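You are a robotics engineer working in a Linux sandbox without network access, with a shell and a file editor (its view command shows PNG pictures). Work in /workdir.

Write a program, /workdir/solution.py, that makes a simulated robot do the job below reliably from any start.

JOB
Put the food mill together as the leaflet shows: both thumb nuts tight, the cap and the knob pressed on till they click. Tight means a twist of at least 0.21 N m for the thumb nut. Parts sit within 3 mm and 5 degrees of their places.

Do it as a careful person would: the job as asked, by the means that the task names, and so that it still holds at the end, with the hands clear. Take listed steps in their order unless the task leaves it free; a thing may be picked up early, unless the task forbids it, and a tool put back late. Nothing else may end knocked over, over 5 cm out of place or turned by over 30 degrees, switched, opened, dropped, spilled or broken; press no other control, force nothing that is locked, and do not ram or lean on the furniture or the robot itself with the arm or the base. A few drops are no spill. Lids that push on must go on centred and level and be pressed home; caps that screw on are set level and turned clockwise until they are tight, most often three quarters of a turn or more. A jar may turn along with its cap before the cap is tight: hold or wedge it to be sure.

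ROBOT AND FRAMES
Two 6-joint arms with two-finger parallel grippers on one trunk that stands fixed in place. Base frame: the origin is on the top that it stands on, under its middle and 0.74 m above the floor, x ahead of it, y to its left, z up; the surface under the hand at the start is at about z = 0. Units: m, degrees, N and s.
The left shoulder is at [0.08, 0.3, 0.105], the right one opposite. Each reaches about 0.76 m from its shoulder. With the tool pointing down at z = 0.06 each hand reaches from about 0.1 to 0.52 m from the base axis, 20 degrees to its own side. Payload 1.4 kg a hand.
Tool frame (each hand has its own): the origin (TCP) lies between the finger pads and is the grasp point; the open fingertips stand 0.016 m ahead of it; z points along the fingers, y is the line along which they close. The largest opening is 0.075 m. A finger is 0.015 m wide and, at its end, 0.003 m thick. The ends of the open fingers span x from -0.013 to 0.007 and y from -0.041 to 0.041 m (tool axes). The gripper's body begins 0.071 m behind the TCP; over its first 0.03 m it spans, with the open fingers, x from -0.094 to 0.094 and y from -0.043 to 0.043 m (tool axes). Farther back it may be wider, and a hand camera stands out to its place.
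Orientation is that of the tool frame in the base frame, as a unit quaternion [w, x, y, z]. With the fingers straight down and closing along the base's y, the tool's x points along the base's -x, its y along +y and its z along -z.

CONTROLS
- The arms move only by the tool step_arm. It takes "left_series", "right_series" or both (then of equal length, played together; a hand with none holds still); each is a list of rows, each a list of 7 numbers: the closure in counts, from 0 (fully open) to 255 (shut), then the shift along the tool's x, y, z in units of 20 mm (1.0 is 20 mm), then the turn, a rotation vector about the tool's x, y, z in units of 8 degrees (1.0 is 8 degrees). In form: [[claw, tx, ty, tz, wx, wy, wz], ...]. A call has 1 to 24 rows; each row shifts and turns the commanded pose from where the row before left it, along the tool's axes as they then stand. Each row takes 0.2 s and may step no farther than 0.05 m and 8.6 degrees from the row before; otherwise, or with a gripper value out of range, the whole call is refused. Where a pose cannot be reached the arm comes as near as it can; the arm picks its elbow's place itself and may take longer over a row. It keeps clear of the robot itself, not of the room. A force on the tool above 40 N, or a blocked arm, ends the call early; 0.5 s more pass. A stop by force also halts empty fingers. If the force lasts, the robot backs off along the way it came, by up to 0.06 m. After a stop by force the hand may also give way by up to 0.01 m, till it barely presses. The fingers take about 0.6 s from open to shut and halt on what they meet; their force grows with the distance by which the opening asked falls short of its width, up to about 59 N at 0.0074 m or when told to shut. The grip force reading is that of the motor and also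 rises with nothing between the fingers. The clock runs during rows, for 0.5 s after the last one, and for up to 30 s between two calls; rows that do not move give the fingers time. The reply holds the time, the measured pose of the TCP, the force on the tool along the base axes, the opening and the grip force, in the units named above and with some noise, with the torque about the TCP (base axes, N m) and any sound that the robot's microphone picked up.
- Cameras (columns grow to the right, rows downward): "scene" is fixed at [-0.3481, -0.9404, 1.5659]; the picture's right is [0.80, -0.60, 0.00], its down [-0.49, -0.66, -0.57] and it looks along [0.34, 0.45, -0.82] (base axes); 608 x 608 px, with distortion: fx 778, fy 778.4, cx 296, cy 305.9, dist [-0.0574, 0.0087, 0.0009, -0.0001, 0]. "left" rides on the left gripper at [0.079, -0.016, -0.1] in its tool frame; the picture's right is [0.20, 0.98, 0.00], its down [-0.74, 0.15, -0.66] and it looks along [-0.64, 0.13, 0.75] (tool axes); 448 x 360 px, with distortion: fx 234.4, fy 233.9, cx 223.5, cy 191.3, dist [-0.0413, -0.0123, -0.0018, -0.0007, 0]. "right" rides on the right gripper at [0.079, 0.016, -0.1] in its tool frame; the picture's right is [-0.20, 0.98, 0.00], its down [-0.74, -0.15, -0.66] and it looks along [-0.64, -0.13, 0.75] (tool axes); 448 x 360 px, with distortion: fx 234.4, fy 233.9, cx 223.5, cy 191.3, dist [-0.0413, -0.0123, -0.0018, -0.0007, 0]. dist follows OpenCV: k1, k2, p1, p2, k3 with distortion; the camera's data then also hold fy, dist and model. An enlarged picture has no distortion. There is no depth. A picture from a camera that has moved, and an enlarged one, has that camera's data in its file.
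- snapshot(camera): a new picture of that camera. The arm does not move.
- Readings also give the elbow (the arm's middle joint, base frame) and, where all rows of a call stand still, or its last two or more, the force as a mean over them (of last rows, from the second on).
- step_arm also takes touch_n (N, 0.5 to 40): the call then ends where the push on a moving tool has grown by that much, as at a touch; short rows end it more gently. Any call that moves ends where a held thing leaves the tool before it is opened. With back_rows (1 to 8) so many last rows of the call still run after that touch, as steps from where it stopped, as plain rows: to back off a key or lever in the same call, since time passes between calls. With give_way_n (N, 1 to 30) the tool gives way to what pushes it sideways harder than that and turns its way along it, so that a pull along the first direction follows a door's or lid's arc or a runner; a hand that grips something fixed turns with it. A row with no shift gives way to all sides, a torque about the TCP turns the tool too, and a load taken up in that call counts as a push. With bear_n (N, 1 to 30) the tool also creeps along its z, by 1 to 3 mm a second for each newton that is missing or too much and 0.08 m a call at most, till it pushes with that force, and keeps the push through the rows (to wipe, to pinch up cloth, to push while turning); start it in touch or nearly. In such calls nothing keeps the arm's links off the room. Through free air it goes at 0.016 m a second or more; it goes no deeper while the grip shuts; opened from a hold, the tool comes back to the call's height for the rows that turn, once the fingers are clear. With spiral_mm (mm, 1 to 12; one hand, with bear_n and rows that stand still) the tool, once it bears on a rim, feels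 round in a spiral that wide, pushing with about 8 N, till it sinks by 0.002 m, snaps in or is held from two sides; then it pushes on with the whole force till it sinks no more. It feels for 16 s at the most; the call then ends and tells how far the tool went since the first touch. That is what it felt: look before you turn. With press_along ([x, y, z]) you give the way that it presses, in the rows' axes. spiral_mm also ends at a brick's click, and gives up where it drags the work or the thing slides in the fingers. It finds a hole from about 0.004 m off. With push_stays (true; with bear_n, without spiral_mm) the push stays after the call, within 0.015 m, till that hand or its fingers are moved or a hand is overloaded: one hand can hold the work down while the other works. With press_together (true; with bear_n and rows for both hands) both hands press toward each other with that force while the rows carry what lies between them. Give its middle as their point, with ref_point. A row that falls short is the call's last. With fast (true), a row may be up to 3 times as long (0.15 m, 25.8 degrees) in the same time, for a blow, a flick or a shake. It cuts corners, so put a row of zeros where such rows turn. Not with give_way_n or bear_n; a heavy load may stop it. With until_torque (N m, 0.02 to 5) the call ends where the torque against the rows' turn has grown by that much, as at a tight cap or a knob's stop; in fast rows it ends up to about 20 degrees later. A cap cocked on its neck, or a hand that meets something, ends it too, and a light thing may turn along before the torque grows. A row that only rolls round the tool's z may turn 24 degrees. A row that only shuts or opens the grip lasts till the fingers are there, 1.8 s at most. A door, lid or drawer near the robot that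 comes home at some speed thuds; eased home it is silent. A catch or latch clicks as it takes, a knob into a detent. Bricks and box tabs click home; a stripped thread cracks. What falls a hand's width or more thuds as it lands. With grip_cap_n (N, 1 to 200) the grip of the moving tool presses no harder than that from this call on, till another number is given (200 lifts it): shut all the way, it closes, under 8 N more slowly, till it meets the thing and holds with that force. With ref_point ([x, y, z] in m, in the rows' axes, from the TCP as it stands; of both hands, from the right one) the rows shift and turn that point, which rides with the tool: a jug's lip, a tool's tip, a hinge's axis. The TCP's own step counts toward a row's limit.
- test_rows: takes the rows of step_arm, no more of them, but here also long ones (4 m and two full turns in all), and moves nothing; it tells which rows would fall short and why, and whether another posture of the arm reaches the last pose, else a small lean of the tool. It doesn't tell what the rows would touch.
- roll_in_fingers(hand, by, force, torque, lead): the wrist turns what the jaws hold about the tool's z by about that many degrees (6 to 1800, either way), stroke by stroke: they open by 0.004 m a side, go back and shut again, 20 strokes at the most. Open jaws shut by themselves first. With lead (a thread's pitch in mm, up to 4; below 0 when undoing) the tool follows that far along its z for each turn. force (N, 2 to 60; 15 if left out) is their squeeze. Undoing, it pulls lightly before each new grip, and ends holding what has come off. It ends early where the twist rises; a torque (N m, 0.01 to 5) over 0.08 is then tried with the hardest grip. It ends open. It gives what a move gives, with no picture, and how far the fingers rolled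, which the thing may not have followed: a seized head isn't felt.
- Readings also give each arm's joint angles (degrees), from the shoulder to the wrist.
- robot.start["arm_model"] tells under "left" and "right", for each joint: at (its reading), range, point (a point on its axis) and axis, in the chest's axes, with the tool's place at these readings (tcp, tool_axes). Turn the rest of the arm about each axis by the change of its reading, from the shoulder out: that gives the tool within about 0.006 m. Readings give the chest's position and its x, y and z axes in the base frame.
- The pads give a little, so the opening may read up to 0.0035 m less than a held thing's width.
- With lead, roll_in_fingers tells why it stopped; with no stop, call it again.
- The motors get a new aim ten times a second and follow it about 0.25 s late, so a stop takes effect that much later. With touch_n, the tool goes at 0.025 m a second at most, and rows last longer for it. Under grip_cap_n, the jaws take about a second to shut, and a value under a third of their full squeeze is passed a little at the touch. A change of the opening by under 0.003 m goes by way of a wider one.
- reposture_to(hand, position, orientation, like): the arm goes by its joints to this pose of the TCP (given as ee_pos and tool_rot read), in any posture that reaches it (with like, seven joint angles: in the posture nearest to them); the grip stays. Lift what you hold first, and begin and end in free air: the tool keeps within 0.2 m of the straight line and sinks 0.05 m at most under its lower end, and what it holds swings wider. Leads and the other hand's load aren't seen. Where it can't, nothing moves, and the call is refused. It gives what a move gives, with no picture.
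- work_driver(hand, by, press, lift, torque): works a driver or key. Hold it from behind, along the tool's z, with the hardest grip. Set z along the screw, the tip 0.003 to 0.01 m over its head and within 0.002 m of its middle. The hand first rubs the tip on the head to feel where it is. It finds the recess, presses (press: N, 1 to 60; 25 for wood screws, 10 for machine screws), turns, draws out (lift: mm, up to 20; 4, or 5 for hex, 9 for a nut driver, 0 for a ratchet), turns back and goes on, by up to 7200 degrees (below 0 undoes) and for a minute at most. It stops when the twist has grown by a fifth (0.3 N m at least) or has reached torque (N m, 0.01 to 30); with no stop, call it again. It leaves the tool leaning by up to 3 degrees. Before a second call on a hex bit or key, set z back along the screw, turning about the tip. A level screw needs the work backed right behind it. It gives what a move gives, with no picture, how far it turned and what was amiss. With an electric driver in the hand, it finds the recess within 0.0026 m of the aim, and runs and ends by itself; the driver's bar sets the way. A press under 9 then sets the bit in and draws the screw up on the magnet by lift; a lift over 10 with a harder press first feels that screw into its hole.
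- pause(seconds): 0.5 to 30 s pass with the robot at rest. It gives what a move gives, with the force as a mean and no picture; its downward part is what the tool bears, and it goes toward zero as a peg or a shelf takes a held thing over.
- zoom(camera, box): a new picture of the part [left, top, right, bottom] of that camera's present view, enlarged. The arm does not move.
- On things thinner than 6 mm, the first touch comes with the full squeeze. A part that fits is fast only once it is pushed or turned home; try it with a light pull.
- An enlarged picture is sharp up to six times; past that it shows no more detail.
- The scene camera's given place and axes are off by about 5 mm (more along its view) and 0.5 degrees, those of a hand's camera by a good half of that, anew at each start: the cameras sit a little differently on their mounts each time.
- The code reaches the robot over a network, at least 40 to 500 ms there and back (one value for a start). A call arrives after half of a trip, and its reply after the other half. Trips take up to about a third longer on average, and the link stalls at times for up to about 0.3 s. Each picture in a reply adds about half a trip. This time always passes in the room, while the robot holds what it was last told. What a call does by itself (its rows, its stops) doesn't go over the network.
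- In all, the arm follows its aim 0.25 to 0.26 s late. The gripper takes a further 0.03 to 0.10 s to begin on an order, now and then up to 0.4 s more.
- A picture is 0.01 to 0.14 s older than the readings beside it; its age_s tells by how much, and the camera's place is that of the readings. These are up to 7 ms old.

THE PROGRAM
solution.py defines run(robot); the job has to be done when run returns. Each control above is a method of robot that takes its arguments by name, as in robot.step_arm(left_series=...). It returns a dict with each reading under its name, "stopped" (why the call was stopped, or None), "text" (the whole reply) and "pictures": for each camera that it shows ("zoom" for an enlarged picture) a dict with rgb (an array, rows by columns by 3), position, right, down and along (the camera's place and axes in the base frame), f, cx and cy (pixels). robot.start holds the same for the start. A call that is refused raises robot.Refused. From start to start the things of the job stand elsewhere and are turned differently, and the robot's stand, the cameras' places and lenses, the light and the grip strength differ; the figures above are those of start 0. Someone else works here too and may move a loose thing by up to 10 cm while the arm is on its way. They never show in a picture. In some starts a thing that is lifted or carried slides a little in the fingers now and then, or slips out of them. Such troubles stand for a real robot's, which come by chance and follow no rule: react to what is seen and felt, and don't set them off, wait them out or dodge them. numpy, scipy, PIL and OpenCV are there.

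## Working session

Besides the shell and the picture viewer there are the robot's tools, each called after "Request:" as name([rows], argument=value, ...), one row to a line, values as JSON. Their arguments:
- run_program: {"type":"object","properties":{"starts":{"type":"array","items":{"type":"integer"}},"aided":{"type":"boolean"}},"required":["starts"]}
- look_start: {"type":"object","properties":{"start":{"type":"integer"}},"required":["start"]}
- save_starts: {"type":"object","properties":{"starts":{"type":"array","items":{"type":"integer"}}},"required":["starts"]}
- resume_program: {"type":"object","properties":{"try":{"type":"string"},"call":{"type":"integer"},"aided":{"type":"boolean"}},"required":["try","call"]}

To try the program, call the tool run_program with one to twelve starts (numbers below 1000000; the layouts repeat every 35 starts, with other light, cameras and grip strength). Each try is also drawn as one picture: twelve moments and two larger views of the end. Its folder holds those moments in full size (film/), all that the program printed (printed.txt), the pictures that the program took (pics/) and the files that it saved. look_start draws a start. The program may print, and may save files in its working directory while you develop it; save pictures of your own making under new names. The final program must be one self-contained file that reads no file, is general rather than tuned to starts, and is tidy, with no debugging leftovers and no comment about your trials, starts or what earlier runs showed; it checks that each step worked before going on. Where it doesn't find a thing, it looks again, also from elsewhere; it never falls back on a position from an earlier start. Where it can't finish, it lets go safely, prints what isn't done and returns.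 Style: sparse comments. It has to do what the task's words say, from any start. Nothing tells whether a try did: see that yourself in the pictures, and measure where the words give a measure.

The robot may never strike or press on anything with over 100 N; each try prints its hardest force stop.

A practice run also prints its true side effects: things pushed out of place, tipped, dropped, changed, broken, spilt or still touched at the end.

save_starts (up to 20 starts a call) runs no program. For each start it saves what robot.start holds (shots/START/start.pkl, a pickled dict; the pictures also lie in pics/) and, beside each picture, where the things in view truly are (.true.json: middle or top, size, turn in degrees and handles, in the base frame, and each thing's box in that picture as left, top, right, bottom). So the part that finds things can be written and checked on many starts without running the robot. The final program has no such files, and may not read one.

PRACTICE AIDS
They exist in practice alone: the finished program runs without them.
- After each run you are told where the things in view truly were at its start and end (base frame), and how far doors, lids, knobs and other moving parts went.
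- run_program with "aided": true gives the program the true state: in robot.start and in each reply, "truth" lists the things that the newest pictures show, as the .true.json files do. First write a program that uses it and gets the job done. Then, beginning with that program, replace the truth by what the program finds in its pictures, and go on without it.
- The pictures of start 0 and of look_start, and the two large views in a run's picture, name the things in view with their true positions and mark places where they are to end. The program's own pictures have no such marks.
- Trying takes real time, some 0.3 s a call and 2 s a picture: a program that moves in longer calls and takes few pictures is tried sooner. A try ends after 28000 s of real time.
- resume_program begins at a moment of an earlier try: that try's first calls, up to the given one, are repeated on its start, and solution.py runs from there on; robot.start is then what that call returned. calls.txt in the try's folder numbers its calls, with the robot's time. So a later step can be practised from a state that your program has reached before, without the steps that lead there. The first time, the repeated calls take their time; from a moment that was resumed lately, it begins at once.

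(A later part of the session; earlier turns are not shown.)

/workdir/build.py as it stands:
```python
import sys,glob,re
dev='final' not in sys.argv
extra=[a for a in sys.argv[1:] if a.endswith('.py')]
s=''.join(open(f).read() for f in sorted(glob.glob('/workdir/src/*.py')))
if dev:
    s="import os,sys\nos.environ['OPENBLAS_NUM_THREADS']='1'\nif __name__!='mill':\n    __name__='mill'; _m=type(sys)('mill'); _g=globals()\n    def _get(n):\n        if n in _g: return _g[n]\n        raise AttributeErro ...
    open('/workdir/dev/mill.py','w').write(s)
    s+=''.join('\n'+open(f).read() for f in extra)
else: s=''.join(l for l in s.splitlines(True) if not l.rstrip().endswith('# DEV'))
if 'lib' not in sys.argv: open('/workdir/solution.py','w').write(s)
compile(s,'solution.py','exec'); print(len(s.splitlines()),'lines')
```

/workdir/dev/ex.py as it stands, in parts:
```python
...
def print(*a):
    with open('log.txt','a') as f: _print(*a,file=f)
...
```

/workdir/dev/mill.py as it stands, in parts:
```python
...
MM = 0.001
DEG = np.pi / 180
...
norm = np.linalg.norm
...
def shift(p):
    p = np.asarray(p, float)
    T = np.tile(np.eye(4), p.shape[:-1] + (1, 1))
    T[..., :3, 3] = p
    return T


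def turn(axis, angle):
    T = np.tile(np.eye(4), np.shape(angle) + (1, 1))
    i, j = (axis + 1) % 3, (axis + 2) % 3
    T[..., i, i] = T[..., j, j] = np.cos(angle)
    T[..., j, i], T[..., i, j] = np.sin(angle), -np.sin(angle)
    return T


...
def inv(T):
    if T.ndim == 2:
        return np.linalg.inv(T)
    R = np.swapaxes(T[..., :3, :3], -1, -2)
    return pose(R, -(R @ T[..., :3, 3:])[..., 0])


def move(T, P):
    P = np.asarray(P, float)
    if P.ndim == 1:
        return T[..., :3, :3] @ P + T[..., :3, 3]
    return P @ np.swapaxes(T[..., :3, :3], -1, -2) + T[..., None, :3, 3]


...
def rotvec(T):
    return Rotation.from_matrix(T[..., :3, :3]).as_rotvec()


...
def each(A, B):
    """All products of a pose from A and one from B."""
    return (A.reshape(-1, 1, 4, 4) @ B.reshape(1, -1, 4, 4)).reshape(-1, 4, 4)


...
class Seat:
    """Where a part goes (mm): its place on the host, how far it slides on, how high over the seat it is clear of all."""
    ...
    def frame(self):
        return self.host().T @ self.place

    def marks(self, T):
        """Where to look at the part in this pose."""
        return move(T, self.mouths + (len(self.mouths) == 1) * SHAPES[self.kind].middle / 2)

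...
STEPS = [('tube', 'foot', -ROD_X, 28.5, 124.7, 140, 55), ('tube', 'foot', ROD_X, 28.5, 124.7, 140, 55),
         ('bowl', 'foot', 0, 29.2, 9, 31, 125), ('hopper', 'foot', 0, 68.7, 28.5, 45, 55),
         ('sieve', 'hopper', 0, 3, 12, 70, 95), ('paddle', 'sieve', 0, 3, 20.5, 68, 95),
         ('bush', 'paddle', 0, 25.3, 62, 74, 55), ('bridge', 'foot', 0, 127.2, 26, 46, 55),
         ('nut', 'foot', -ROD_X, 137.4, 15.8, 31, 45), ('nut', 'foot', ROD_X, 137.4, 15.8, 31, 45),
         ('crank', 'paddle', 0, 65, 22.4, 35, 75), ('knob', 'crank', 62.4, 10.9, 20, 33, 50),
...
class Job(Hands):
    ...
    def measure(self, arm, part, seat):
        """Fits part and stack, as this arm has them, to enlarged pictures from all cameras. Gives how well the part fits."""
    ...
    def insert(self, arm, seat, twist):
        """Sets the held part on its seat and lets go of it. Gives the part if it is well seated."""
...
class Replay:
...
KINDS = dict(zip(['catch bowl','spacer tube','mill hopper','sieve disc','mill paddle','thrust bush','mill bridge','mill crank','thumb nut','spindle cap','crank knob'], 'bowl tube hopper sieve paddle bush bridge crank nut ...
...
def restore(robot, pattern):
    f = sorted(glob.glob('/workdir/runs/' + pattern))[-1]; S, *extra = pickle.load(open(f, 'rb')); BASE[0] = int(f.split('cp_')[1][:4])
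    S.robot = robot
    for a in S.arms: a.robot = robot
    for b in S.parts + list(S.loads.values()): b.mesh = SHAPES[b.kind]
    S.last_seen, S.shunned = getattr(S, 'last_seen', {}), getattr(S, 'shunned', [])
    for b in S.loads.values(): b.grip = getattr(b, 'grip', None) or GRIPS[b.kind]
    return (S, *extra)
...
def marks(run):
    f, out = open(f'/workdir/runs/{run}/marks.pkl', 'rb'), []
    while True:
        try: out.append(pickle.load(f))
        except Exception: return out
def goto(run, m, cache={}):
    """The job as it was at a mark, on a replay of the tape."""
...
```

```bash
cd /workdir; cat dev/hooks.py | head -150
```

```text
import pickle, time, sys, glob
from PIL import Image
np.set_printoptions(precision=3, suppress=True, linewidth=190)
LOG = [None]; NOW = [0.0, 0]
def log(*a):
    s = ' '.join(f'{x:.3f}' if isinstance(x, float) else str(x) for x in a)
    if LOG[0]: print(f'{NOW[0]:6.1f} #{NOW[1]} c{time.process_time():.0f}', s, file=LOG[0], flush=True)
    else: print(s)
def draw(view, bodies, scale=1, others=()):
    im = cv2.resize(view.rgb, None, fx=scale, fy=scale, interpolation=cv2.INTER_CUBIC); im = np.uint8(255 * (im / 255) ** 0.7)
    for b in bodies:
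        o = Outline(view, b, others, 900)
        for u in np.round((o.u + 0.5) * scale - 0.5).astype(int): im[u[1], u[0]] = (0, 255, 255)
    return im
def sheet(ims, cols, out, scale=1):
    h, w = max(i.shape[0] for i in ims), max(i.shape[1] for i in ims)
    ims = [np.pad(i, ((0, h - i.shape[0]), (0, w - i.shape[1]), (0, 0))) for i in ims]; ims += [ims[0] * 0] * (-len(ims) % cols)
    a = np.vstack([np.hstack(ims[i:i + cols]) for i in range(0, len(ims), cols)])
    Image.fromarray(cv2.resize(a, None, fx=scale, fy=scale, interpolation=cv2.INTER_AREA)).save(out)
class Fake:
    def __init__(s, start): s.start = start
VIEWS = []
def keep_view(v): v.n = NOW[1]
class Tape:
    """Records every reply, so that a try can be replayed offline."""
    def __init__(s, robot):
        s.r, s.start, s.Refused = robot, robot.start, robot.Refused
        s.f = open('tape.pkl', 'wb'); pickle.dump(dict(robot.start), s.f); LOG[0] = open('log.txt', 'w'); MARKS[0] = open('marks.pkl', 'wb')
    def __getattr__(s, name):
        def call(**a):
            NOW[1] += 1
            t0 = time.time()
            try: r = getattr(s.r, name)(**a)
            except s.r.Refused as e:
                pickle.dump((name, a, str(e)), s.f); log('REFUSED', name, str(e)); raise
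            d = dict(r); d['pictures'] = {k: {x: y for x, y in p.items() if x != 'rgb'} for k, p in r.get('pictures', {}).items()}
            d['wall'] = time.time() - t0; note_truth(r)
            pickle.dump((name, a, d), s.f); s.f.flush(); NOW[0] = r.get('time_s', NOW[0])
            if r.get('stopped'): log('stopped:', r['stopped'])
            return r
        return call
class Replay:
    class Refused(Exception): pass
    def __init__(s, run, strict=True):
        s.dir = f'/workdir/runs/{run}'; f = open(s.dir + '/tape.pkl', 'rb'); s.start = pickle.load(f); s.calls = []; s.strict = strict; NOW[1] = 0
        while True:
            try: s.calls.append(pickle.load(f))
            except Exception: break
    def reply(s, k):
        name, a, d = s.calls[k - 1]
        if isinstance(d, str): raise s.Refused(d)
        files = [f for f in sorted(glob.glob(f'{s.dir}/pics/*.png'), key=lambda f: int(f.split('/')[-1].split('_')[0])) if '/000_' not in f]
        n = sum(len(c[2]['pictures']) for c in s.calls[:k - 1] if not isinstance(c[2], str))
        d = dict(d); d['pictures'] = {c: dict(p, rgb=np.array(Image.open(files[n]).convert('RGB'))) for c, p in d['pictures'].items()}
        return d
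    def __getattr__(s, name):
        def call(**a):
            NOW[1] += 1
            if NOW[1] > len(s.calls) or s.calls[NOW[1] - 1][0] != name: raise EOFError(f'tape ends or diverges at {NOW[1]}')
            r = s.reply(NOW[1]); NOW[0] = r.get('time_s', NOW[0]); return r
        return call
def load_views(run):
    """All pictures of a taped try as views of a fresh Sight."""
    R = Replay(run); S = Survey(R); V = []
    for k, (name, a, d) in enumerate(R.calls):
        if isinstance(d, str): continue
        if name in ('snapshot', 'zoom'):
            NOW[1] = k; V.append(S.snap({x.name: x for x in S.arms}.get(a['camera']), a.get('box')))
        else: S.report(d)
    return S, V, R
KINDS = dict(zip(['catch bowl','spacer tube','mill hopper','sieve disc','mill paddle','thrust bush','mill bridge','mill crank','thumb nut','spindle cap','crank knob'], 'bowl tube hopper sieve paddle bush bridge crank nut cap knob'.split()))
def truth(s):
    import json
    T = []
    for c in ('scene', 'left', 'right'):
        for t in json.load(open(f'/workdir/shots/{s}/pics/000_{c}.true.json'))['things']:
            if t['name'] in KINDS and not any(t['name'] == u['name'] and t['centre'] == u['centre'] for u in T): T.append(dict(t, kind=KINDS[t['name']]))
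    return T
def dump(S, name, *extra):
    r = S.robot; S.robot = None; S.pools = {}
    for a in S.arms: a.robot = None
    pickle.dump((S, *extra), open(name, 'wb')); S.robot = r
    for a in S.arms: a.robot = r
def heights_picture(S):
    h = stamp(S.clutter, S.standing()); im = cv2.applyColorMap(np.uint8(np.clip(np.sqrt(h / 0.2), 0, 1) * 255), cv2.COLORMAP_TURBO)[..., ::-1]
    return np.ascontiguousarray(im[160:560, 50:950][::-1, ::-1])
def flags_picture(v):
    im = v.rgb // 3
    for f, c in ((FOREIGN, (90, 90, 160)), (GROUND, (0, 90, 0)), (DARK, (0, 0, 0)), (PALE, (255, 255, 255)), (RED, (255, 0, 0)), (TAN, (255, 200, 0))): im[v.flags & f > 0] = c
    return im
def keep_fit(views, bodies, others, name):
    if LOG[0] and views:
        os.makedirs('fits', exist_ok=True)
        sheet([draw(v, bodies, 1 if v.arm else 0.735, others) for v in views], 3, f'fits/{NOW[1]:04d}_{name}_{bodies[-1].kind}.jpg')
def checkpoint(S, name, *extra):
    if LOG[0]:
        hands = [a.hands for a in S.arms]
        for a in S.arms: a.hands = {}
        pools = S.pools; dump(S, f'cp_{NOW[1] + BASE[0]:04d}_{name}.pkl', *extra); S.pools = pools
        for a, h in zip(S.arms, hands): a.hands = h
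BASE = [0]
def restore(robot, pattern):
    f = sorted(glob.glob('/workdir/runs/' + pattern))[-1]; S, *extra = pickle.load(open(f, 'rb')); BASE[0] = int(f.split('cp_')[1][:4])
    S.robot = robot
    for a in S.arms: a.robot = robot
    for b in S.parts + list(S.loads.values()): b.mesh = SHAPES[b.kind]
    S.last_seen, S.shunned = getattr(S, 'last_seen', {}), getattr(S, 'shunned', [])
    for b in S.loads.values(): b.grip = getattr(b, 'grip', None) or GRIPS[b.kind]
    return (S, *extra)
TRUTH = {}
def note_truth(r):
    seen = {}
    for t in r.get('truth') or []:
        seen.setdefault(KINDS.get(t['name'], t['name']), []).append(t)
    TRUTH.update(seen)
def true(kind):
    return ' ; '.join(f"{kind} {np.array(t['centre'])*1000} yaw {t.get('yaw')} tilt {t.get('tilt')} z {t.get('foot_top_z')}" for t in TRUTH.get(kind, []))
def start_number(): return int(os.getcwd().split('start')[-1].split('_')[0])
def light(S):
    """Small copy of what changes."""
    b = lambda x: (x.kind, x.T.copy())
    return dict(arms=[{k: copy.deepcopy(getattr(a, k)) for k in ('reading', 'width', 'aim', 'claw', 'adrift', 'force', 'moment')} for a in S.arms], foot=S.foot.T.copy(), home=S.home,
                parts=[b(x) for x in S.parts], mounted=[S.parts.index(x) for x in S.mounted], loads={a.name: b(x) for a, x in S.loads.items()}, grips={a.name: [g.costs is x.grip.costs or (g.kind, g.width, g.opening, g.hinge) == (x.kind, x.grip.width, x.grip.opening, x.grip.hinge) for g in ALLGRIPS].index(True) for a, x in S.loads.items()}, last_seen=dict(S.last_seen), shunned=[(a.name, T) for a, T in S.shunned], squeeze=S.squeeze, origin=S.origin, rng=rng.bit_generator.state)
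def mark(S, name, *args):
    if MARKS[0]:
        code = lambda x: ('arm', x.name) if isinstance(x, Arm) else ('part', S.parts.index(x)) if isinstance(x, Body) and x in S.parts else ('body', x.kind, x.T.copy()) if isinstance(x, Body) else ('seat', len(S.mounted) - (x.kind == 'nut' and len(S.mounted) > 8 and S.mounted[-1].kind == 'nut' and np.allclose(x.place[0, 3], STEPS[len(S.mounted) - 1][2] * MM))) if isinstance(x, Seat) else ('raw', x)
        pickle.dump((NOW[1], name, light(S), [code(x) for x in args]), MARKS[0]); MARKS[0].flush()
def marks(run):
    f, out = open(f'/workdir/runs/{run}/marks.pkl', 'rb'), []
    while True:
        try: out.append(pickle.load(f))
        except Exception: return out
def goto(run, m, cache={}):
    """The job as it was at a mark, on a replay of the tape."""
    n, name, L, args = m
    cp = [f for f in sorted(glob.glob(f'/workdir/runs/{run}/cp_*')) if int(f.split('cp_')[1][:4]) <= n and '_step' in f][-1]
    if cp not in cache:
        R = cache.get(run) or Replay(run); cache.clear(); cache[run] = R; cache[cp] = restore(R, cp.split('runs/')[1])[0]
    S = cache[cp]; BASE[0] = 0; NOW[1] = n; arms = {a.name: a for a in S.arms}
    for a, d in zip(S.arms, L['arms']): a.__dict__.update(copy.deepcopy(d))
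    S.foot.T, S.home, S.origin = L['foot'].copy(), L['home'], L['origin']; S.parts = [Body(SHAPES[k], T.copy(), k) for k, T in L['parts']]
    S.mounted = [S.parts[i] for i in L['mounted']]; S.loads = {arms[a]: Body(SHAPES[k], T.copy(), k) for a, (k, T) in L['loads'].items()}; rng.bit_generator.state = L['rng']
    for a, b in S.loads.items(): b.grip = ALLGRIPS[L['grips'][a.name]] if 'grips' in L else GRIPS[b.kind]
    S.last_seen, S.shunned, S.squeeze = dict(L.get('last_seen', {})), [(arms[a], T) for a, T in L.get('shunned', [])], L.get('squeeze')
    return S, [arms[x[1]] if x[0] == 'arm' else S.parts[x[1]] if x[0] == 'part' else Body(SHAPES[x[1]], x[2].copy(), x[1], ([b.grip for b in S.loads.values()] + [GRIPS[x[1]]])[0]) if x[0] == 'body' else Seat(S, *STEPS[x[1]]) if x[0] == 'seat' else x[1] for x in args]
def views_between(S, a, b):
    """The pictures of calls a+1..b."""
    R, out = S.robot, []
    for k in range(a + 1, min(b, len(R.calls)) + 1):
        name, args, d = R.calls[k - 1]
```

```bash
cd /workdir; cat > /tmp/nt.py <<'E'
import sys; sys.path.insert(0,'/workdir/dev')
from mill import *
run=sys.argv[1]; a,b=int(sys.argv[2]),int(sys.argv[3]); kind=sys.argv[4] if len(sys.argv)>4 else 'thumb nut'
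R=Replay(run)
first=True
for k in range(a,b+1):
    n,ar,d=R.calls[k-1]
    if isinstance(d,str): continue
    T=d.get('truth') or []
    if first and T: print(T[0], {t['name'] for t in T}); first=False
    ts=[t for t in T if kind in t['name'] and t['centre'][2]>0.1]
    if ts and n!='x': print(k,n[:4],[(np.round(np.array(t['centre'])*1000,1).tolist(),t.get('tilt'),t.get('foot_top_z')) for t in ts], [np.round(np.array(t['centre'])*1000,1).tolist() for t in T if 'tube' in t['name']])
E
python /tmp/nt.py 021_start48 686 736 | cut -c1-330
```

```text
Traceback (most recent call last):
  File "/tmp/nt.py", line 2, in <module>
    from mill import *
  File "/workdir/dev/mill.py", line 19, in <module>
    from scipy.spatial import cKDTree
  File "scipy/spatial/_ckdtree.pyx", line 11, in init scipy.spatial._ckdtree
  File "/tmp/nt.py", line 4, in <module>
    R=Replay(run)
      ^^^^^^
NameError: name 'Replay' is not defined
```

```bash
cd /workdir; mv /tmp/nt.py /tmp/nutruth.py; python /tmp/nutruth.py 021_start48 686 736 | cut -c1-330
```

```text
{'name': 'catch bowl', 'centre': [0.257, -0.012, 0.051], 'size': [0.14, 0.14, 0.046], 'yaw': -29.0, 'tilt': 0, 'foot_top_z': [0.028, 0.074]} {'thrust bush', 'mill foot', 'sieve disc', 'mill hopper', 'mill crank', 'catch bowl', 'crank knob', 'mill board', 'mill leaflet', 'mill bridge', 'mill paddle', 'spacer tube', 'thumb nut'}
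686 zoom [([259.0, 89.0, 176.0], 0, [0.167, 0.186])] [[258.0, 90.0, 76.0], [258.0, -114.0, 76.0]]
687 zoom [([259.0, 89.0, 177.0], 0, [0.167, 0.186])] [[258.0, 90.0, 76.0], [258.0, -114.0, 76.0]]
688 zoom [([259.0, 89.0, 177.0], 0, [0.167, 0.186])] [[258.0, 90.0, 76.0], [258.0, -114.0, 76.0]]
689 step [([262.0, 89.0, 162.0], 1, [0.153, 0.172])] [[258.0, 90.0, 76.0], [258.0, -114.0, 76.0]]
690 zoom [([262.0, 89.0, 162.0], 1, [0.153, 0.172])] [[258.0, 90.0, 76.0], [258.0, -114.0, 76.0]]
691 zoom [([262.0, 89.0, 162.0], 1, [0.153, 0.172])] [[258.0, 90.0, 76.0], [258.0, -114.0, 76.0]]
692 zoom [([262.0, 89.0, 162.0], 1, [0.153, 0.172])] [[258.0, 90.0, 76.0], [258.0, -114.0, 76.0]]
693 step [([261.0, 90.0, 163.0], 1, [0.153, 0.172])] [[258.0, 90.0, 76.0], [258.0, -114.0, 76.0]]
694 step [([261.0, 90.0, 162.0], 2, [0.153, 0.172])] [[258.0, 90.0, 76.0], [258.0, -114.0, 76.0]]
695 step [([261.0, 86.0, 163.0], 2, [0.153, 0.172])] [[258.0, 90.0, 76.0], [258.0, -114.0, 76.0]]
696 step [([261.0, 86.0, 163.0], 3, [0.153, 0.172])] [[258.0, 90.0, 76.0], [258.0, -114.0, 76.0]]
697 step [([262.0, 88.0, 162.0], 2, [0.153, 0.172])] [[258.0, 90.0, 76.0], [258.0, -114.0, 76.0]]
698 step [([262.0, 88.0, 162.0], 2, [0.153, 0.172])] [[258.0, 90.0, 76.0], [258.0, -114.0, 76.0]]
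699 step [([262.0, 88.0, 163.0], 3, [0.153, 0.172])] [[258.0, 90.0, 76.0], [258.0, -114.0, 76.0]]
700 zoom [([262.0, 88.0, 163.0], 3, [0.153, 0.172])] [[258.0, 90.0, 76.0], [258.0, -114.0, 76.0]]
701 zoom [([262.0, 88.0, 163.0], 3, [0.153, 0.172])] [[258.0, 90.0, 76.0], [258.0, -114.0, 76.0]]
702 zoom [([262.0, 88.0, 163.0], 3, [0.153, 0.172])] [[258.0, 90.0, 76.0], [258.0, -114.0, 76.0]]
703 step [([260.0, 88.0, 163.0], 1, [0.154, 0.172])] [[258.0, 90.0, 76.0], [258.0, -114.0, 76.0]]
704 step [([260.0, 88.0, 163.0], 1, [0.154, 0.172])] [[258.0, 90.0, 76.0], [258.0, -114.0, 76.0]]
705 zoom [([260.0, 88.0, 163.0], 1, [0.154, 0.172])] [[258.0, 90.0, 76.0], [258.0, -114.0, 76.0]]
706 zoom [([260.0, 88.0, 163.0], 1, [0.154, 0.172])] [[258.0, 90.0, 76.0], [258.0, -114.0, 76.0]]
707 zoom [([260.0, 88.0, 163.0], 1, [0.154, 0.172])] [[258.0, 90.0, 76.0], [258.0, -114.0, 76.0]]
708 step [([260.0, 89.0, 163.0], 1, [0.153, 0.172])] [[258.0, 90.0, 76.0], [258.0, -114.0, 76.0]]
709 step [([260.0, 88.0, 162.0], 1, [0.153, 0.172])] [[258.0, 90.0, 76.0], [258.0, -114.0, 76.0]]
710 step [([262.0, 85.0, 163.0], 2, [0.153, 0.172])] [[258.0, 90.0, 76.0], [258.0, -114.0, 76.0]]
711 step [([262.0, 85.0, 162.0], 2, [0.153, 0.172])] [[258.0, 90.0, 76.0], [258.0, -114.0, 76.0]]
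712 step [([262.0, 87.0, 162.0], 1, [0.153, 0.172])] [[258.0, 90.0, 76.0], [258.0, -114.0, 76.0]]
713 step [([261.0, 87.0, 162.0], 2, [0.153, 0.172])] [[258.0, 90.0, 76.0], [258.0, -114.0, 76.0]]
714 step [([259.0, 85.0, 163.0], 2, [0.153, 0.172])] [[258.0, 90.0, 76.0], [258.0, -114.0, 76.0]]
715 zoom [([259.0, 85.0, 163.0], 2, [0.153, 0.172])] [[258.0, 90.0, 76.0], [258.0, -114.0, 76.0]]
716 zoom [([259.0, 85.0, 163.0], 2, [0.153, 0.172])] [[258.0, 90.0, 76.0], [258.0, -114.0, 76.0]]
717 zoom [([259.0, 85.0, 163.0], 2, [0.153, 0.172])] [[258.0, 90.0, 76.0], [258.0, -114.0, 76.0]]
718 step [([260.0, 86.0, 163.0], 1, [0.153, 0.172])] [[258.0, 90.0, 76.0], [258.0, -114.0, 76.0]]
719 step [([260.0, 86.0, 163.0], 1, [0.153, 0.172])] [[258.0, 90.0, 76.0], [258.0, -114.0, 76.0]]
720 zoom [([260.0, 86.0, 163.0], 1, [0.153, 0.172])] [[258.0, 90.0, 76.0], [258.0, -114.0, 76.0]]
721 zoom [([260.0, 86.0, 163.0], 1, [0.153, 0.172])] [[258.0, 90.0, 76.0], [258.0, -114.0, 76.0]]
722 zoom [([260.0, 86.0, 163.0], 1, [0.153, 0.172])] [[258.0, 90.0, 76.0], [258.0, -114.0, 76.0]]
723 step [([260.0, 91.0, 163.0], 1, [0.154, 0.173])] [[258.0, 90.0, 76.0], [258.0, -114.0, 76.0]]
724 step [([264.0, 90.0, 163.0], 1, [0.154, 0.172])] [[258.0, 90.0, 76.0], [258.0, -114.0, 76.0]]
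725 step [([263.0, 91.0, 163.0], 1, [0.153, 0.172])] [[258.0, 90.0, 76.0], [258.0, -114.0, 76.0]]
726 step [([261.0, 91.0, 162.0], 1, [0.153, 0.172])] [[258.0, 90.0, 76.0], [258.0, -114.0, 76.0]]
727 step [([262.0, 90.0, 162.0], 2, [0.153, 0.172])] [[258.0, 90.0, 76.0], [258.0, -114.0, 76.0]]
728 step [([262.0, 87.0, 162.0], 1, [0.153, 0.172])] [[258.0, 90.0, 76.0], [258.0, -114.0, 76.0]]
729 step [([262.0, 87.0, 162.0], 2, [0.153, 0.172])] [[258.0, 90.0, 76.0], [258.0, -114.0, 76.0]]
730 step [([262.0, 86.0, 162.0], 2, [0.153, 0.172])] [[258.0, 90.0, 76.0], [258.0, -114.0, 76.0]]
731 step [([262.0, 86.0, 162.0], 2, [0.153, 0.172])] [[258.0, 90.0, 76.0], [258.0, -114.0, 76.0]]
732 step [([265.0, 86.0, 162.0], 2, [0.153, 0.172])] [[258.0, 90.0, 76.0], [258.0, -114.0, 76.0]]
733 zoom [([265.0, 86.0, 162.0], 2, [0.153, 0.172])] [[258.0, 90.0, 76.0], [258.0, -114.0, 76.0]]
734 zoom [([265.0, 86.0, 162.0], 2, [0.153, 0.172])] [[258.0, 90.0, 76.0], [258.0, -114.0, 76.0]]
735 zoom [([265.0, 86.0, 162.0], 2, [0.153, 0.172])] [[258.0, 90.0, 76.0], [258.0, -114.0, 76.0]]
736 step [([260.0, 88.0, 163.0], 1, [0.153, 0.172])] [[258.0, 90.0, 76.0], [258.0, -114.0, 76.0]]
```

```bash
cd /workdir; cat > /tmp/mnt.py <<'E'
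import sys; sys.path.insert(0,'/workdir/dev')
from mill import *
for run in sys.argv[1:]:
    S=restore(None,run+'/cp_*_step8.pkl')[0]
    print(run)
    for b,st in zip(S.mounted,STEPS):
        se=Seat(S,*st); host=S.foot.T@shift([st[2]*MM,0,{'sieve':71.7,'paddle':74.7,'bush':100}.get(st[0],st[3])*MM])
        D=inv(host)@b.T
        if b.kind in('hopper','bridge','tube','paddle'): print('  ',b.kind,np.round(D[:3,3]/MM,1),'tilt',np.round(D[:2,2]/DEG,1),'yaw',round(np.arctan2(D[1,0],D[0,0])/DEG,1))
E
python /tmp/mnt.py 021_start48 021_start52 021_start70 021_start46 018_start1 018_start6
```

```text
021_start48
   tube [-1.  -1.6 -2. ] tilt [ 3.7 -2. ] yaw 0.1
   tube [-0.1  0.4  0.1] tilt [ 0.1 -0.2] yaw 0.0
   hopper [-0.2 -0.9  0.8] tilt [0.1 0.1] yaw -178.9
   paddle [-0.6  0.2  0.5] tilt [0.3 0.2] yaw 2.1
   bridge [ 1.  -1.4  1. ] tilt [ 0.1 -0.4] yaw -179.6
021_start52
   tube [ 0.1  0.6 -0.3] tilt [ 0.4 -0.6] yaw 0.0
   tube [-0.1 -0.3  0.1] tilt [-0.   0.1] yaw 0.0
   hopper [-0.4 -0.6 -0.1] tilt [-0.   0.1] yaw 180.0
   paddle [-2.6  0.2 -0.6] tilt [ 0.  -0.5] yaw 4.0
   bridge [-0.1 -0.5  0.2] tilt [-0.  -0.3] yaw -0.3
021_start70
   tube [-0.7 -0.4  0.2] tilt [ 0.7 -0.4] yaw 0.0
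   tube [ 0.7 -0.5  0.2] tilt [ 0.1 -0.1] yaw 0.0
   hopper [ 1.9 -0.5  0.3] tilt [-0.2  0.8] yaw 179.1
   paddle [ 1.  -0.6  0.1] tilt [0. 0.] yaw 0.3
   bridge [0.8 0.2 0.7] tilt [-0.2  0.1] yaw 179.7
021_start46
   tube [-0.   0.4 -0.2] tilt [-0.1  0.1] yaw 0.0
   tube [-0.5 -0.1  1.3] tilt [-0.8  0. ] yaw 0.0
   hopper [-0.6 -0.6  1.5] tilt [0.  0.6] yaw -179.8
   paddle [ 1.2 -0.9  1.4] tilt [-0.   0.6] yaw 0.3
   bridge [-0.3  0.5  1.7] tilt [-0.2  0.9] yaw 179.9
018_start1
   tube [ 1.3 -0.9  1.2] tilt [ 1.  -0.4] yaw 0.0
   tube [ 0.5 -0.   0.4] tilt [ 0.1 -0.2] yaw 0.0
   hopper [-0.3 -0.5 -0. ] tilt [-0.1  0.5] yaw 179.9
   paddle [-2.5 -0.8  0.1] tilt [-0.4  0.4] yaw -1.0
   bridge [ 0.9 -0.7  0.4] tilt [-0.1 -0.2] yaw 0.1
018_start6
   tube [ 0.3  0.6 -0.7] tilt [ 0.4 -0.3] yaw 0.0
   tube [-0.5 -0.3  0.4] tilt [-0.   0.1] yaw 0.0
   hopper [-0.2  0.1  0.1] tilt [0.3 0.4] yaw 179.8
   paddle [-0.5 -0.2  0.4] tilt [0.2 0.2] yaw -91.1
   bridge [1.1 0.7 0.4] tilt [ 0.3 -0.1] yaw 0.1
```

```bash
cd /workdir; cat src/30_vision.py | sed -n 95,280p
```

```text
            keep = keep[np.linspace(0, len(keep) - 1, count).astype(int)]
        keep = keep[~hidden(P[keep], mesh, M, 0.4 * MM)]
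        whole = len(keep)
        for other, N in view.obstacles(o for o in others if o is not body):
            if len(keep):
                keep = keep[~hidden(P[keep], other, N, 1.5 * MM)]
        self.share = len(keep) / max(whole, 1)
        P, k = P[keep], k[keep]
        self.points, self.u, self.rim = move(inv(M), P), view.pixel(P), rim[shown][k]
        self.ways, self.along = unit(b - a)[k] @ M[:3, :3], unit(view.pixel(P + 1e-3 * (b - a)[k]) - self.u)
        self.across = self.along[:, ::-1] * [1, -1]
        self.fine = view.f * MM / np.median(P[:, 2]) if len(P) else 1.0      # pixels per mm

    def __len__(self):
        return len(self.u)

    def seek(self, reach, image):
        """Notes the strongest colour steps across each sample."""
        offsets = np.arange(-int(reach) - 3, int(reach) + 4)
        line = self.u[:, None] + offsets[:, None] * self.across[:, None]
        profile = sum(cv2.remap(image, (line + side * self.along[:, None]).astype(np.float32), None, cv2.INTER_LINEAR,
                                borderMode=cv2.BORDER_REPLICATE).astype(np.float32) for side in (-1.3, 0, 1.3))
        profile = profile.reshape(len(self), len(offsets), -1)
        step = norm(2 * (profile[:, 3:-1] - profile[:, 1:-3]) + (profile[:, 4:] - profile[:, :-4]) / 2, axis=2) / 18
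        left, mid, right = step[:, :-2], step[:, 1:-1], step[:, 2:]
        peaks = np.where((mid >= left) & (mid > right) & (mid > 2.2), mid, 0)
        best = np.arange(len(self))[:, None], np.argsort(-peaks, axis=1)[:, :4]
        exact = offsets[3:-3] + (left - right) / 2 / np.minimum(left - 2 * mid + right, -1e-6)
        strength = peaks[best]
        self.found = np.where(strength > 0, exact[best], 1e3)
        self.trust = np.minimum(strength / 10, 1) * np.sqrt(strength / (strength[:, :1] + 1e-9))

    def misfit(self, scale):
        """Each sample's distance to its likeliest edge, its weight, and its slope over a twist of the body."""
        view, W = self.view, move(self.body.T, self.points)
        P = move(inv(view.T), W)
        gaps = self.found - ((view.pixel(P) - self.u) * self.across).sum(1)[:, None]
        weights = self.trust / (1 + (gaps / scale) ** 2) ** 2
        best = np.arange(len(P)), weights.argmax(1)
        slope = view.f / P[:, 2:] * np.c_[self.across, -(self.across * P[:, :2]).sum(1) / P[:, 2]] @ view.T[:3, :3].T
        return gaps[best], weights[best], np.c_[slope, np.cross(W, slope)]

    def agreement(self):
        slack = max(1.5, 0.45 * self.fine)
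        gaps, weights, _ = self.misfit(slack)
        return np.minimum(3 * weights, 1) * (abs(gaps) < slack)


class Freedom:
    """Unknowns that move views or bodies. Each member has a basis from the unknowns to its twist in the base frame."""

    def __init__(self, bases, spread, x=None):
        self.bases, self.spread = bases, np.asarray(spread, float)
        self.x = np.zeros(len(self.spread)) if x is None else x.copy()


def loose(members, pivot, slide, tilt, axes=np.eye(3)):
    """Lets the members move as one, by about so many mm along and degrees about the axes."""
    basis = np.block([[axes, np.cross(pivot, axes.T).T], [np.zeros((3, 3)), axes]])
    spread = np.r_[np.broadcast_to(slide, 3) * MM, np.broadcast_to(tilt, 3) * DEG]
    return Freedom({member: basis for member in members}, spread)


def depth_free(view, point):
    """Lets the camera slide toward the point, so that a slight error in a shape's size is not taken for depth."""
    return Freedom({view: np.r_[unit(point - view.T[:3, 3]), 0, 0, 0][:, None]}, [8 * MM])


def align(pairs, freedoms, reaches, others=(), paint=None, count=240, pixels=False):
    """Moves what is free till the bodies' outlines lie on the views' edges. reaches: in mm, or in pixels."""
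    ends = np.cumsum([0] + [len(f.x) for f in freedoms])
    bases = {}
    for f, a, b in zip(freedoms, ends, ends[1:]):
        for member, basis in f.bases.items():
            bases.setdefault(member, np.zeros((6, ends[-1])))[:, a:b] = basis
    x, prior = np.concatenate([f.x for f in freedoms]), np.concatenate([f.spread for f in freedoms]) ** -2
    for reach in reaches:
        outlines = [o for o in (Outline(view, body, others, count) for view, body in pairs) if len(o) > 3]
        for o in outlines:
            o.reach = reach if pixels else max(reach * o.fine, 3)
            o.seek(o.reach, paint(o.view, o.body) if paint else o.view.rgb)
        for share in (0.7, 0.5, 0.35, 0.25):
            H, g = np.diag(prior), -prior * x
            for o in outlines:
                scale = max(share * o.reach, 0.9)
                gaps, weights, J = o.misfit(scale)
                B = np.zeros((6, len(x))) + bases.get(o.body, 0) - bases.get(o.view, 0)
                Jw = J.T * weights / scale ** 2
                H, g = H + B.T @ (Jw @ J) @ B, g + B.T @ (Jw @ gaps)
            step = np.linalg.solve(H, g)
            x += step
            for member, basis in bases.items():
                twist, at = basis @ step, member.T[:3, 3]
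                member.T = shift(twist[:3] + np.cross(twist[3:], at)) @ spin(twist[3:], at) @ member.T
    for f, a, b in zip(freedoms, ends, ends[1:]):
        f.x = x[a:b]
    return outlines


def agreement(outlines):
    return np.concatenate([o.agreement() for o in outlines]).mean() if outlines else 0.0


def edge_maps(view, coarse):
    """Edge strength in eight directions, in the picture shrunk by this factor.

    Where the view has a mask of what is known, that counts for nothing, and the rest only as far as it stands out.
    """
    if coarse not in view.maps:
        image = cv2.GaussianBlur(view.rgb.astype(np.float32), (0, 0), 0.5 * coarse + 0.3)
        image = cv2.resize(image, None, fx=1 / coarse, fy=1 / coarse)
        gx, gy = cv2.Sobel(image, -1, 1, 0, scale=1 / 8), cv2.Sobel(image, -1, 0, 1, scale=1 / 8)
        xx, xy, yy = (gx * gx).sum(2), (gx * gy).sum(2), (gy * gy).sum(2)
        steep, way = np.sqrt(xx + yy), np.arctan2(2 * xy, xx - yy) / 2
        strength = 255 * steep / (steep + 3) * steep / (cv2.dilate(steep, np.ones((3, 3))) + 1e-3)
        maps = [np.uint8(strength * np.cos(way - k * np.pi / 8) ** 6) for k in range(8)]
        maps = [np.maximum(m, cv2.dilate(m, np.ones((3, 3))) // 4 * 3) for m in maps]
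        if view.known is not None:
            fresh = cv2.resize(view.known, image.shape[1::-1], interpolation=cv2.INTER_NEAREST) == 0
            maps = [np.uint8(np.clip(50 + fresh * (m - cv2.blur(np.float32(m), (13, 13))), 0, 255)) for m in maps]
        view.maps[coarse] = np.array(maps)
    return view.maps[coarse]


SIDES = unit(np.c_[turn(2, np.arange(240) * 2.39996)[:, :2, 0], np.tan(np.arcsin(np.linspace(-0.995, 0.995, 240)))])


def contour(mesh, side):
    """Points on the edges that the mesh shows to this side, and the edges' directions."""
    if side not in mesh.contours:
        eye = mesh.middle + 0.25 * SIDES[side]
        front = (mesh.normals @ eye > mesh.levels)[mesh.flanks]
        a, b = mesh.points[mesh.edges[(front[:, 0] != front[:, 1]) | (mesh.sharp & front[:, 0])].T]
        length = norm(np.cross(b - a, SIDES[side]), axis=1)
        at = np.linspace(0.003, 0.997, 160) * length.sum()
        k = np.searchsorted(np.cumsum(length), at)
        P = b[k] + ((np.cumsum(length)[k] - at) / length[k])[:, None] * (a - b)[k]
        keep = np.flatnonzero(~hidden(P - eye, mesh, shift(-eye), 0.4 * MM))
        keep = keep[np.linspace(0, len(keep) - 1, 48).astype(int)]
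        mesh.contours[side] = P[keep], unit(b - a)[k[keep]]
    return mesh.contours[side]


def tally(view, P, ways, shifts, grain, covered=None):
    """For each set of edge points (base frame) and each shift: how much of it lies on edges, to about this grain."""
    middle = P[0].mean(0)
    coarse = int(np.clip(np.round(grain * view.f / norm(view.T[:3, 3] - middle) / 1.3), 1, 8))
    maps = edge_maps(view, coarse)
    if covered is not None:
        maps = np.where(cv2.resize(np.uint8(covered), maps.shape[:0:-1], interpolation=cv2.INTER_NEAREST), np.uint8(50), maps)
    u = view.project(P)
    along = view.project(P + MM * ways) - u
    ways = np.round(np.arctan2(along[..., 0], -along[..., 1]) * 8 / np.pi).astype(np.int32) % 8
    steps = np.round((view.project(middle + shifts) - view.project(middle)) / coarse).astype(np.int32).clip(-99, 99)
    rim = 2 * abs(steps).max() + 2
    maps = np.pad(maps, ((0, 0), (rim, rim), (rim, rim)), constant_values=50)
    _, rows, columns = maps.shape
    u = np.clip(np.round((u + 0.5) / coarse - 0.5) + rim, rim // 2, [columns - rim // 2 - 1, rows - rim // 2 - 1]).astype(np.int32)
    at, steps = (ways * rows + u[..., 1]) * columns + u[..., 0], steps[:, 1] * columns + steps[:, 0]
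    total = np.zeros((len(P), len(steps)), np.uint16)
    for point in at.T:
        total += maps.take(point[:, None] + steps)
    return total / np.float32(255 * at.shape[1])


def votes(view, mesh, poses, shifts, grain, covered=None):
    """The tally for a mesh in each of these poses."""
    sides, which = np.unique(((move(inv(poses), view.T[:3, 3]) - mesh.middle) @ SIDES.T).argmax(1), return_inverse=True)
    P, ways = np.swapaxes([contour(mesh, side) for side in sides], 0, 1)[:, which]
    return tally(view, move(poses, P), move(poses, P + ways) - move(poses, P), shifts, grain, covered)


def best_step(bodies, views, others, shifts, grain, motions=np.eye(4)[None], caution=1.0):
    """The motion and shift after which the bodies' outlines lie best on the views' edges; small ones are preferred."""
    outlines = [o for o in (Outline(view, body, others, 90) for view in views for body in bodies) if len(o) > 5]
    total = np.ones((len(motions), len(shifts)))
    for o in outlines:
        poses = motions @ o.body.T
        total += len(o) * tally(o.view, move(poses, o.points), o.ways @ np.swapaxes(poses[:, :3, :3], 1, 2), shifts, grain)
    total *= 1 - caution * (22 * norm(shifts, axis=1) + 0.25 * norm(rotvec(motions), axis=1)[:, None])
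    m, k = np.unravel_index(total.argmax(), total.shape)
    return shift(shifts[k]) @ motions[m]


def carry(members, motion):
    for member in members:
```

```bash
cd /workdir; cat > dev/bench.py <<'E'
import sys; sys.path.insert(0,'/workdir/dev')
from mill import *
import mill
def tru(R,n,n2):
    out={}
    for k in range(n+1,n2+1):
        d=R.calls[k-1][2]
        if not isinstance(d,str):
            for t in d.get('truth') or []: out.setdefault((KINDS.get(t['name'],t['name']),tuple(t['centre'])),t)
    return out
def cases(run,kinds,limit=4):
    ms=[m for m in marks(run) if m[1]=='measure' and m[2]['loads']]
    ms=[m for m in ms if list(m[2]['loads'].values())[0][0] in kinds]
    by={}
    for m in ms: by.setdefault(len(m[2]['mounted']),[]).append(m)
    return [m for v in by.values() for m in v[:limit]]
def error(S,part,seat,n):
    T=tru(S.robot,n,NOW[1]); foot=[t for (k,_),t in T.items() if k=='mill foot']
    ps=[np.array(t['centre']) for (k,_),t in T.items() if k==part.kind]
    if not foot or not ps: return None
    p=min(ps,key=lambda p:norm(p-part.middle)); f=foot[0]
    yaw=np.arctan2(S.foot.T[1,0],S.foot.T[0,0]); ty=f['yaw']*DEG; ty+=np.round((yaw-ty)/np.pi)*np.pi
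    F=shift([*f['centre'][:2],0])@turn(2,ty)
    local=move(inv(S.foot.T),part.middle); e=local-move(inv(F),p)
    return e/MM, (move(inv(F),p)-move(inv(S.foot.T),seat.frame()[:3,3]))/MM
def bench(runs,kinds,prep=None,limit=4,verbose=True):
    E=[]
    for run in runs:
        for m in cases(run,kinds,limit):
            S,args=goto(run,m)
            if prep: prep(S,*args)
            try: S.measure(*args)
            except (Trouble,EOFError) as e: continue
            r=error(S,args[1],args[2],m[0])
            if r is None: continue
            E.append(r[0]); 
            if verbose: sys.__stdout__.write(f'{run} {m[0]} step{len(S.mounted)} {args[0].name[0]} err {np.round(r[0],1)} true {np.round(r[1],1)}\n')
    E=np.array(E); d=norm(E[:,:2],axis=1)
    sys.__stdout__.write(f'n {len(E)} mean {E.mean(0).round(2)} rms {np.sqrt((E**2).mean(0)).round(2)} >1.5: {(d>1.5).sum()} >2.5: {(d>2.5).sum()}\n')
    return E
mill.log=lambda *a:None
if __name__=='__main__':
    bench(['021_start%d'%s for s in (22,24,25,46,48,52,53,70)],['nut'],limit=3)
E
python build.py lib; time timeout 560 python dev/bench.py
```

```text
2626 lines
021_start22 742 step8 r err [-2.1 -0.6  0.5] true [ 0.  -2.  35.6]
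021_start22 746 step8 r err [-1.5  0.1  0.6] true [ 3.  -0.  25.6]
021_start22 759 step8 r err [-1.4 -0.2  1. ] true [ 2.  -1.  24.6]
021_start22 907 step9 r err [-1.9  0.3  0.5] true [-1.  -4.  38.6]
021_start22 911 step9 r err [-1.1  0.4  0.3] true [ 1.   0.  29.6]
021_start22 917 step9 r err [-1.4  0.1  1.4] true [ 0.   0.  15.6]
021_start24 824 step8 r err [-0.6 -0.1  1.9] true [-4.  -2.  38.6]
021_start24 828 step8 r err [-0.5  0.6  1.8] true [ 1.  -1.  27.6]
021_start24 835 step8 r err [-0.5 -0.   1.9] true [ 0.   0.  15.6]
021_start25 717 step8 l err [-1.  -0.1  0.5] true [ 2.   4.  38.6]
021_start25 721 step8 l err [-0.3 -0.6  0.8] true [-1.   3.  26.6]
021_start25 732 step8 l err [-0.3 -0.4  1.4] true [ 2.   3.  24.6]
021_start25 980 step9 r err [0.3 0.1 1.2] true [ 3.  -1.  40.6]
021_start25 983 step9 r err [ 0.4 -0.8  1.3] true [ 1.   2.  26.6]
021_start25 989 step9 r err [ 0.  -0.2  1.6] true [-0.   0.  15.6]
021_start46 590 step8 r err [-1.2  0.5  2.1] true [ 3.   2.  38.6]
021_start46 594 step8 r err [-1.6  0.4  2.1] true [ 4.   0.  27.6]
021_start46 599 step8 r err [-1.6  0.4  2.1] true [ 0.   0.  15.6]
021_start46 718 step9 r err [-0.7  1.1  2.4] true [-2.  -0.  36.6]
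021_start46 721 step9 r err [-1.3  0.6  2.3] true [ 1.   0.  26.6]
021_start46 724 step9 r err [-1.1  1.1  2.4] true [-0.   0.  15.6]
021_start48 685 step8 l err [ 0.6 -3.3  2.5] true [ 1.   2.  38.6]
021_start48 689 step8 l err [-0.2 -3.5  2.2] true [ 1.   5.  24.6]
021_start48 699 step8 l err [ 0.3 -3.3  1.5] true [ 2.   5.  25.6]
021_start52 1047 step8 r err [ 0.9 -1.1  1.1] true [-6.   2.  37.6]
021_start52 1051 step8 r err [ 0.6 -0.8  1.3] true [-4.   4.  27.6]
021_start52 1056 step8 r err [ 0.5 -1.2  1.2] true [-1.   1.  25.6]
021_start53 605 step8 r err [ 0.7 -0.7  1.2] true [-3.   0.  38.6]
021_start53 609 step8 r err [ 0.3 -1.2  1.1] true [-2.   1.  24.6]
021_start53 621 step8 r err [-0.2 -1.5  0.5] true [-3.   7.  24.6]
021_start53 793 step9 r err [-0.   0.3  1.1] true [-2.  -3.  37.6]
021_start53 797 step9 r err [ 0.5 -0.2  1.2] true [-1.  -2.  25.6]
021_start53 803 step9 r err [0.2 0.3 2. ] true [ 0.   0.  15.6]
021_start70 610 step8 r err [0.1 1.3 0.7] true [-0.   0.6 36.6]
021_start70 613 step8 r err [0.5 0.5 1.1] true [-1.1 -0.4 30.6]
021_start70 625 step8 r err [1.  0.3 0.6] true [-2.   1.6 24.6]
021_start70 832 step9 r err [ 2.2 -0.7  1.4] true [ 0.1  0.4 38.6]
021_start70 836 step9 r err [ 1.5 -0.7  1.4] true [-1.9  0.5 28.6]
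021_start70 840 step9 r err [ 1.3 -0.3  1.6] true [ 0.  -0.6 15.6]
n 39 mean [-0.22 -0.33  1.38] rms [1.02 1.14 1.51] >1.5: 12 >2.5: 3
real	0m44.824s
user	0m44.202s
sys	0m0.501s
```

```bash
cd /workdir; cat > /tmp/b1.py <<'E'
import sys; sys.path.insert(0,'/workdir/dev')
from bench import *
def snap(S,arm,part,seat):
    for b,st in zip(S.mounted,STEPS):
        if st[1]=='foot' and b.kind!='nut':
            se=Seat(S,*st); P=each(se.frame(),se.turns)
            b.T=P[norm(rotvec(inv(b.T)@P),axis=1).argmin()]
runs=['021_start%d'%s for s in (22,24,25,46,48,52,53,70)]
bench(runs,['nut'],snap,limit=3,verbose=True)
E
time timeout 560 python /tmp/b1.py | awk '{print}' | cut -c1-70; sed -n 100,137p src/20_shapes.py
```

```text
021_start22 742 step8 r err [-1.2  0.5  0.6] true [ 0.  -2.  35.6]
021_start22 746 step8 r err [-0.4  1.2  0.6] true [ 3.   0.  25.6]
021_start22 759 step8 r err [-0.5  1.   0.9] true [ 2.  -1.  24.6]
021_start22 907 step9 r err [-0.5  0.5  0.3] true [-1.  -4.  38.6]
021_start22 911 step9 r err [-0.   0.7  0.3] true [ 1.   0.  29.6]
021_start22 917 step9 r err [-0.6  0.6  1.5] true [-0.   0.  15.6]
021_start24 824 step8 r err [-0.6  0.1  0.8] true [-4.  -2.  38.6]
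021_start24 828 step8 r err [-0.4  0.7  0.9] true [ 1.  -1.  27.6]
021_start24 835 step8 r err [-0.3  0.1  0.9] true [ 0.   0.  15.6]
021_start25 717 step8 l err [-0.2 -0.8  0.8] true [ 2.   4.  38.6]
021_start25 721 step8 l err [ 0.9 -1.2  1. ] true [-1.   3.  26.6]
021_start25 732 step8 l err [ 0.3 -0.9  1.4] true [ 2.   3.  24.6]
021_start25 980 step9 r err [0.3 0.  0.5] true [ 3.  -1.  40.6]
021_start25 983 step9 r err [ 0.6 -1.1  1.2] true [ 1.   2.  26.6]
021_start25 989 step9 r err [ 0.7 -0.8  1.7] true [ 0.  -0.  15.6]
021_start46 590 step8 r err [-1.  -0.5  0.4] true [ 3.   2.  38.6]
021_start46 594 step8 r err [-1.2 -0.6  0.5] true [ 4.   0.  27.6]
021_start46 599 step8 r err [-0.8 -0.5  1.1] true [-0.   0.  15.6]
021_start46 718 step9 r err [-0.4  0.5  0.7] true [-2.  -0.  36.6]
021_start46 721 step9 r err [-0.9  0.2  0.6] true [ 1.   0.  26.6]
021_start46 724 step9 r err [-0.7  0.5  1.1] true [-0.   0.  15.6]
021_start48 685 step8 l err [ 0.5 -0.9  1.3] true [ 1.   2.  38.6]
021_start48 689 step8 l err [-0.2 -1.1  1. ] true [ 1.   5.  24.6]
021_start48 699 step8 l err [ 0.4 -0.9  0.3] true [ 2.   5.  25.6]
021_start52 1047 step8 r err [ 0.7 -0.9  0.7] true [-6.   2.  37.6]
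021_start52 1051 step8 r err [ 0.5 -0.7  1. ] true [-4.   4.  27.6]
021_start52 1056 step8 r err [ 0.4 -0.9  0.8] true [-1.   1.  25.6]
021_start53 605 step8 r err [ 0.7 -0.3  0.8] true [-3.   0.  38.6]
021_start53 609 step8 r err [ 0.4 -0.7  1.1] true [-2.   1.  24.6]
021_start53 621 step8 r err [-0.3 -0.9  0.7] true [-3.   7.  24.6]
021_start53 793 step9 r err [-0.3  0.4  1. ] true [-2.  -3.  37.6]
021_start53 797 step9 r err [ 0.4 -0.1  0.9] true [-1.  -2.  25.6]
021_start53 803 step9 r err [-0.3  0.1  2.1] true [ 0.   0.  15.6]
021_start70 610 step8 r err [-0.8 -0.   0.4] true [-0.   0.6 36.6]
021_start70 613 step8 r err [ 0.1 -0.   0.3] true [-1.1 -0.4 30.6]
021_start70 625 step8 r err [ 0.3 -0.4  0.1] true [-2.   1.6 24.6]
021_start70 832 step9 r err [ 0.1 -0.5  0.3] true [ 0.1  0.4 38.6]
021_start70 836 step9 r err [ 0.4 -0.4  0.3] true [-1.9  0.5 28.6]
021_start70 840 step9 r err [-0.3 -0.   0.8] true [ 0.  -0.6 15.6]
n 39 mean [-0.1  -0.2   0.82] rms [0.57 0.68 0.91] >1.5: 0 >2.5: 0
def gripper(width, side):
    """The whole hand at this opening (mm)."""
    span = max(width / 2 + 27, 46)
    return Mesh(jaw(1, width), jaw(-1, width), box(-95, 7, -span, span, -69, -61), box(-90, 4, -46, 46, -88, -69),
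                rod((-44, 0, -88), (-44, 0, -150), 31), rod((-20, 0, -120), (80, -16 * side, -114), 7, 4),
                rod((79, -16 * side, -100), (95, -19 * side, -119), 16, 8))


ROD_X, ROD_TOP, BOARD_TOP, FOOT_TOP = 102, 153.2, 16, 28
FOOT_PLATE = box(-124.5, 124.5, -69.5, 69.5, BOARD_TOP, FOOT_TOP, 24)
FOOT_RING = lathe((52.5, FOOT_TOP), (50.5, 33), (48.5, 33), (46.5, FOOT_TOP), (47.5, 23), n=48, hollow=True)
RODS = [lathe((3.9, FOOT_TOP), (3.9, 151.5), (2.9, ROD_TOP), n=16, x=x) for x in (-ROD_X, ROD_X)]
BOARD = Mesh(box(-408, 408, -88, 218, 0, BOARD_TOP))
FOOT = Mesh(FOOT_PLATE, FOOT_RING, *RODS)
LOBES = 14.4 + 0.52 * np.cos(np.arange(48) * np.pi / 2)
EARS = box(81, 117, -15, 15, 56, 59), box(-117, -81, -15, 15, 56, 59), bore(5, 56, 59, ROD_X), bore(5, 56, 59, -ROD_X)

SHAPES = {
    'tube': Mesh(lathe((4.55, 0), (10.86, 0), (10.86, 95), (4.55, 95), hollow=True)),
    'bowl': Mesh(lathe((41.6, 0), (55.9, 12), (62.4, 26), (69.9, 44.7), (68.6, 46), (59.4, 26), (52.9, 13),
                       (42.3, 4), n=48)),
    'hopper': Mesh(lathe((41.9, 0), (49.8, 0), (49.8, 10.6), (81.2, 58.9), (78.5, 59), (48, 10.6), (48, 3.3),
                         (41.9, 3.3), n=48, hollow=True), *EARS),
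    'sieve': Mesh(lathe((47, 0), (47, 2.7), n=48), lathe((6.1, 2.7), (6.1, 19.7), (4.2, 23.5), n=16)),
    'paddle': Mesh(lathe((11.9, 0), (11.9, 24.5), (10.9, 25.5), n=24), lathe((6.4, 25.5), (6.4, 64.2), (5.6, 65), n=20),
                   box(-4, 4, -4, 4, 65, 76.2), lathe((2.9, 76.2), (2.9, 86.3), (1.8, 87.4), n=16), blade(0), blade(180)),
    'bush': Mesh(lathe((7.2, 0), (11.9, 0), (11.9, 27), (7.2, 27), hollow=True)),
    'bridge': Mesh(box(-117, 117, -13.85, 13.85, 0, 10),
                   bore(4.7, 0, 10, ROD_X), bore(4.7, 0, 10, -ROD_X), bore(7.75, 0, 10, 0)),
    'nut': Mesh(loft(ring(4.3, 0, 48), ring(9.56, 0, 48), ring(9.56, 5, 48), ring(LOBES, 5, 48), ring(LOBES, 17, 48),
                     ring(4.3, 18, 48), hollow=True)),
    'crank': Mesh(loft(rect(-4.93, 4.93, -4.93, 4.93, 0, 0.05), rect(-12, 72.3, -12.1, 12.1, 0, 6),
                       rect(-12, 72.3, -12.1, 12.1, 10.9, 6), rect(-4.93, 4.93, -4.93, 4.93, 10.9, 0.05), hollow=True),
                  lathe((4.46, 10.9), (4.46, 29.8), (3.2, 31), n=16, x=62.4)),
    'knob': Mesh(lathe((4.5, 15), (4.5, 0), (10.9, 0), (10.9, 7), (14.4, 16), (14.9, 22), (14.9, 34), (13.7, 38.5),
                       (10.8, 41), (6, 42))),
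    'cap': Mesh(lathe((3.25, 9), (3.25, 0), (10.9, 0), (10.9, 13), (10.5, 15), (9.3, 16.4), (7, 17))),
}
real	0m41.935s
user	0m41.481s
sys	0m0.429s
```

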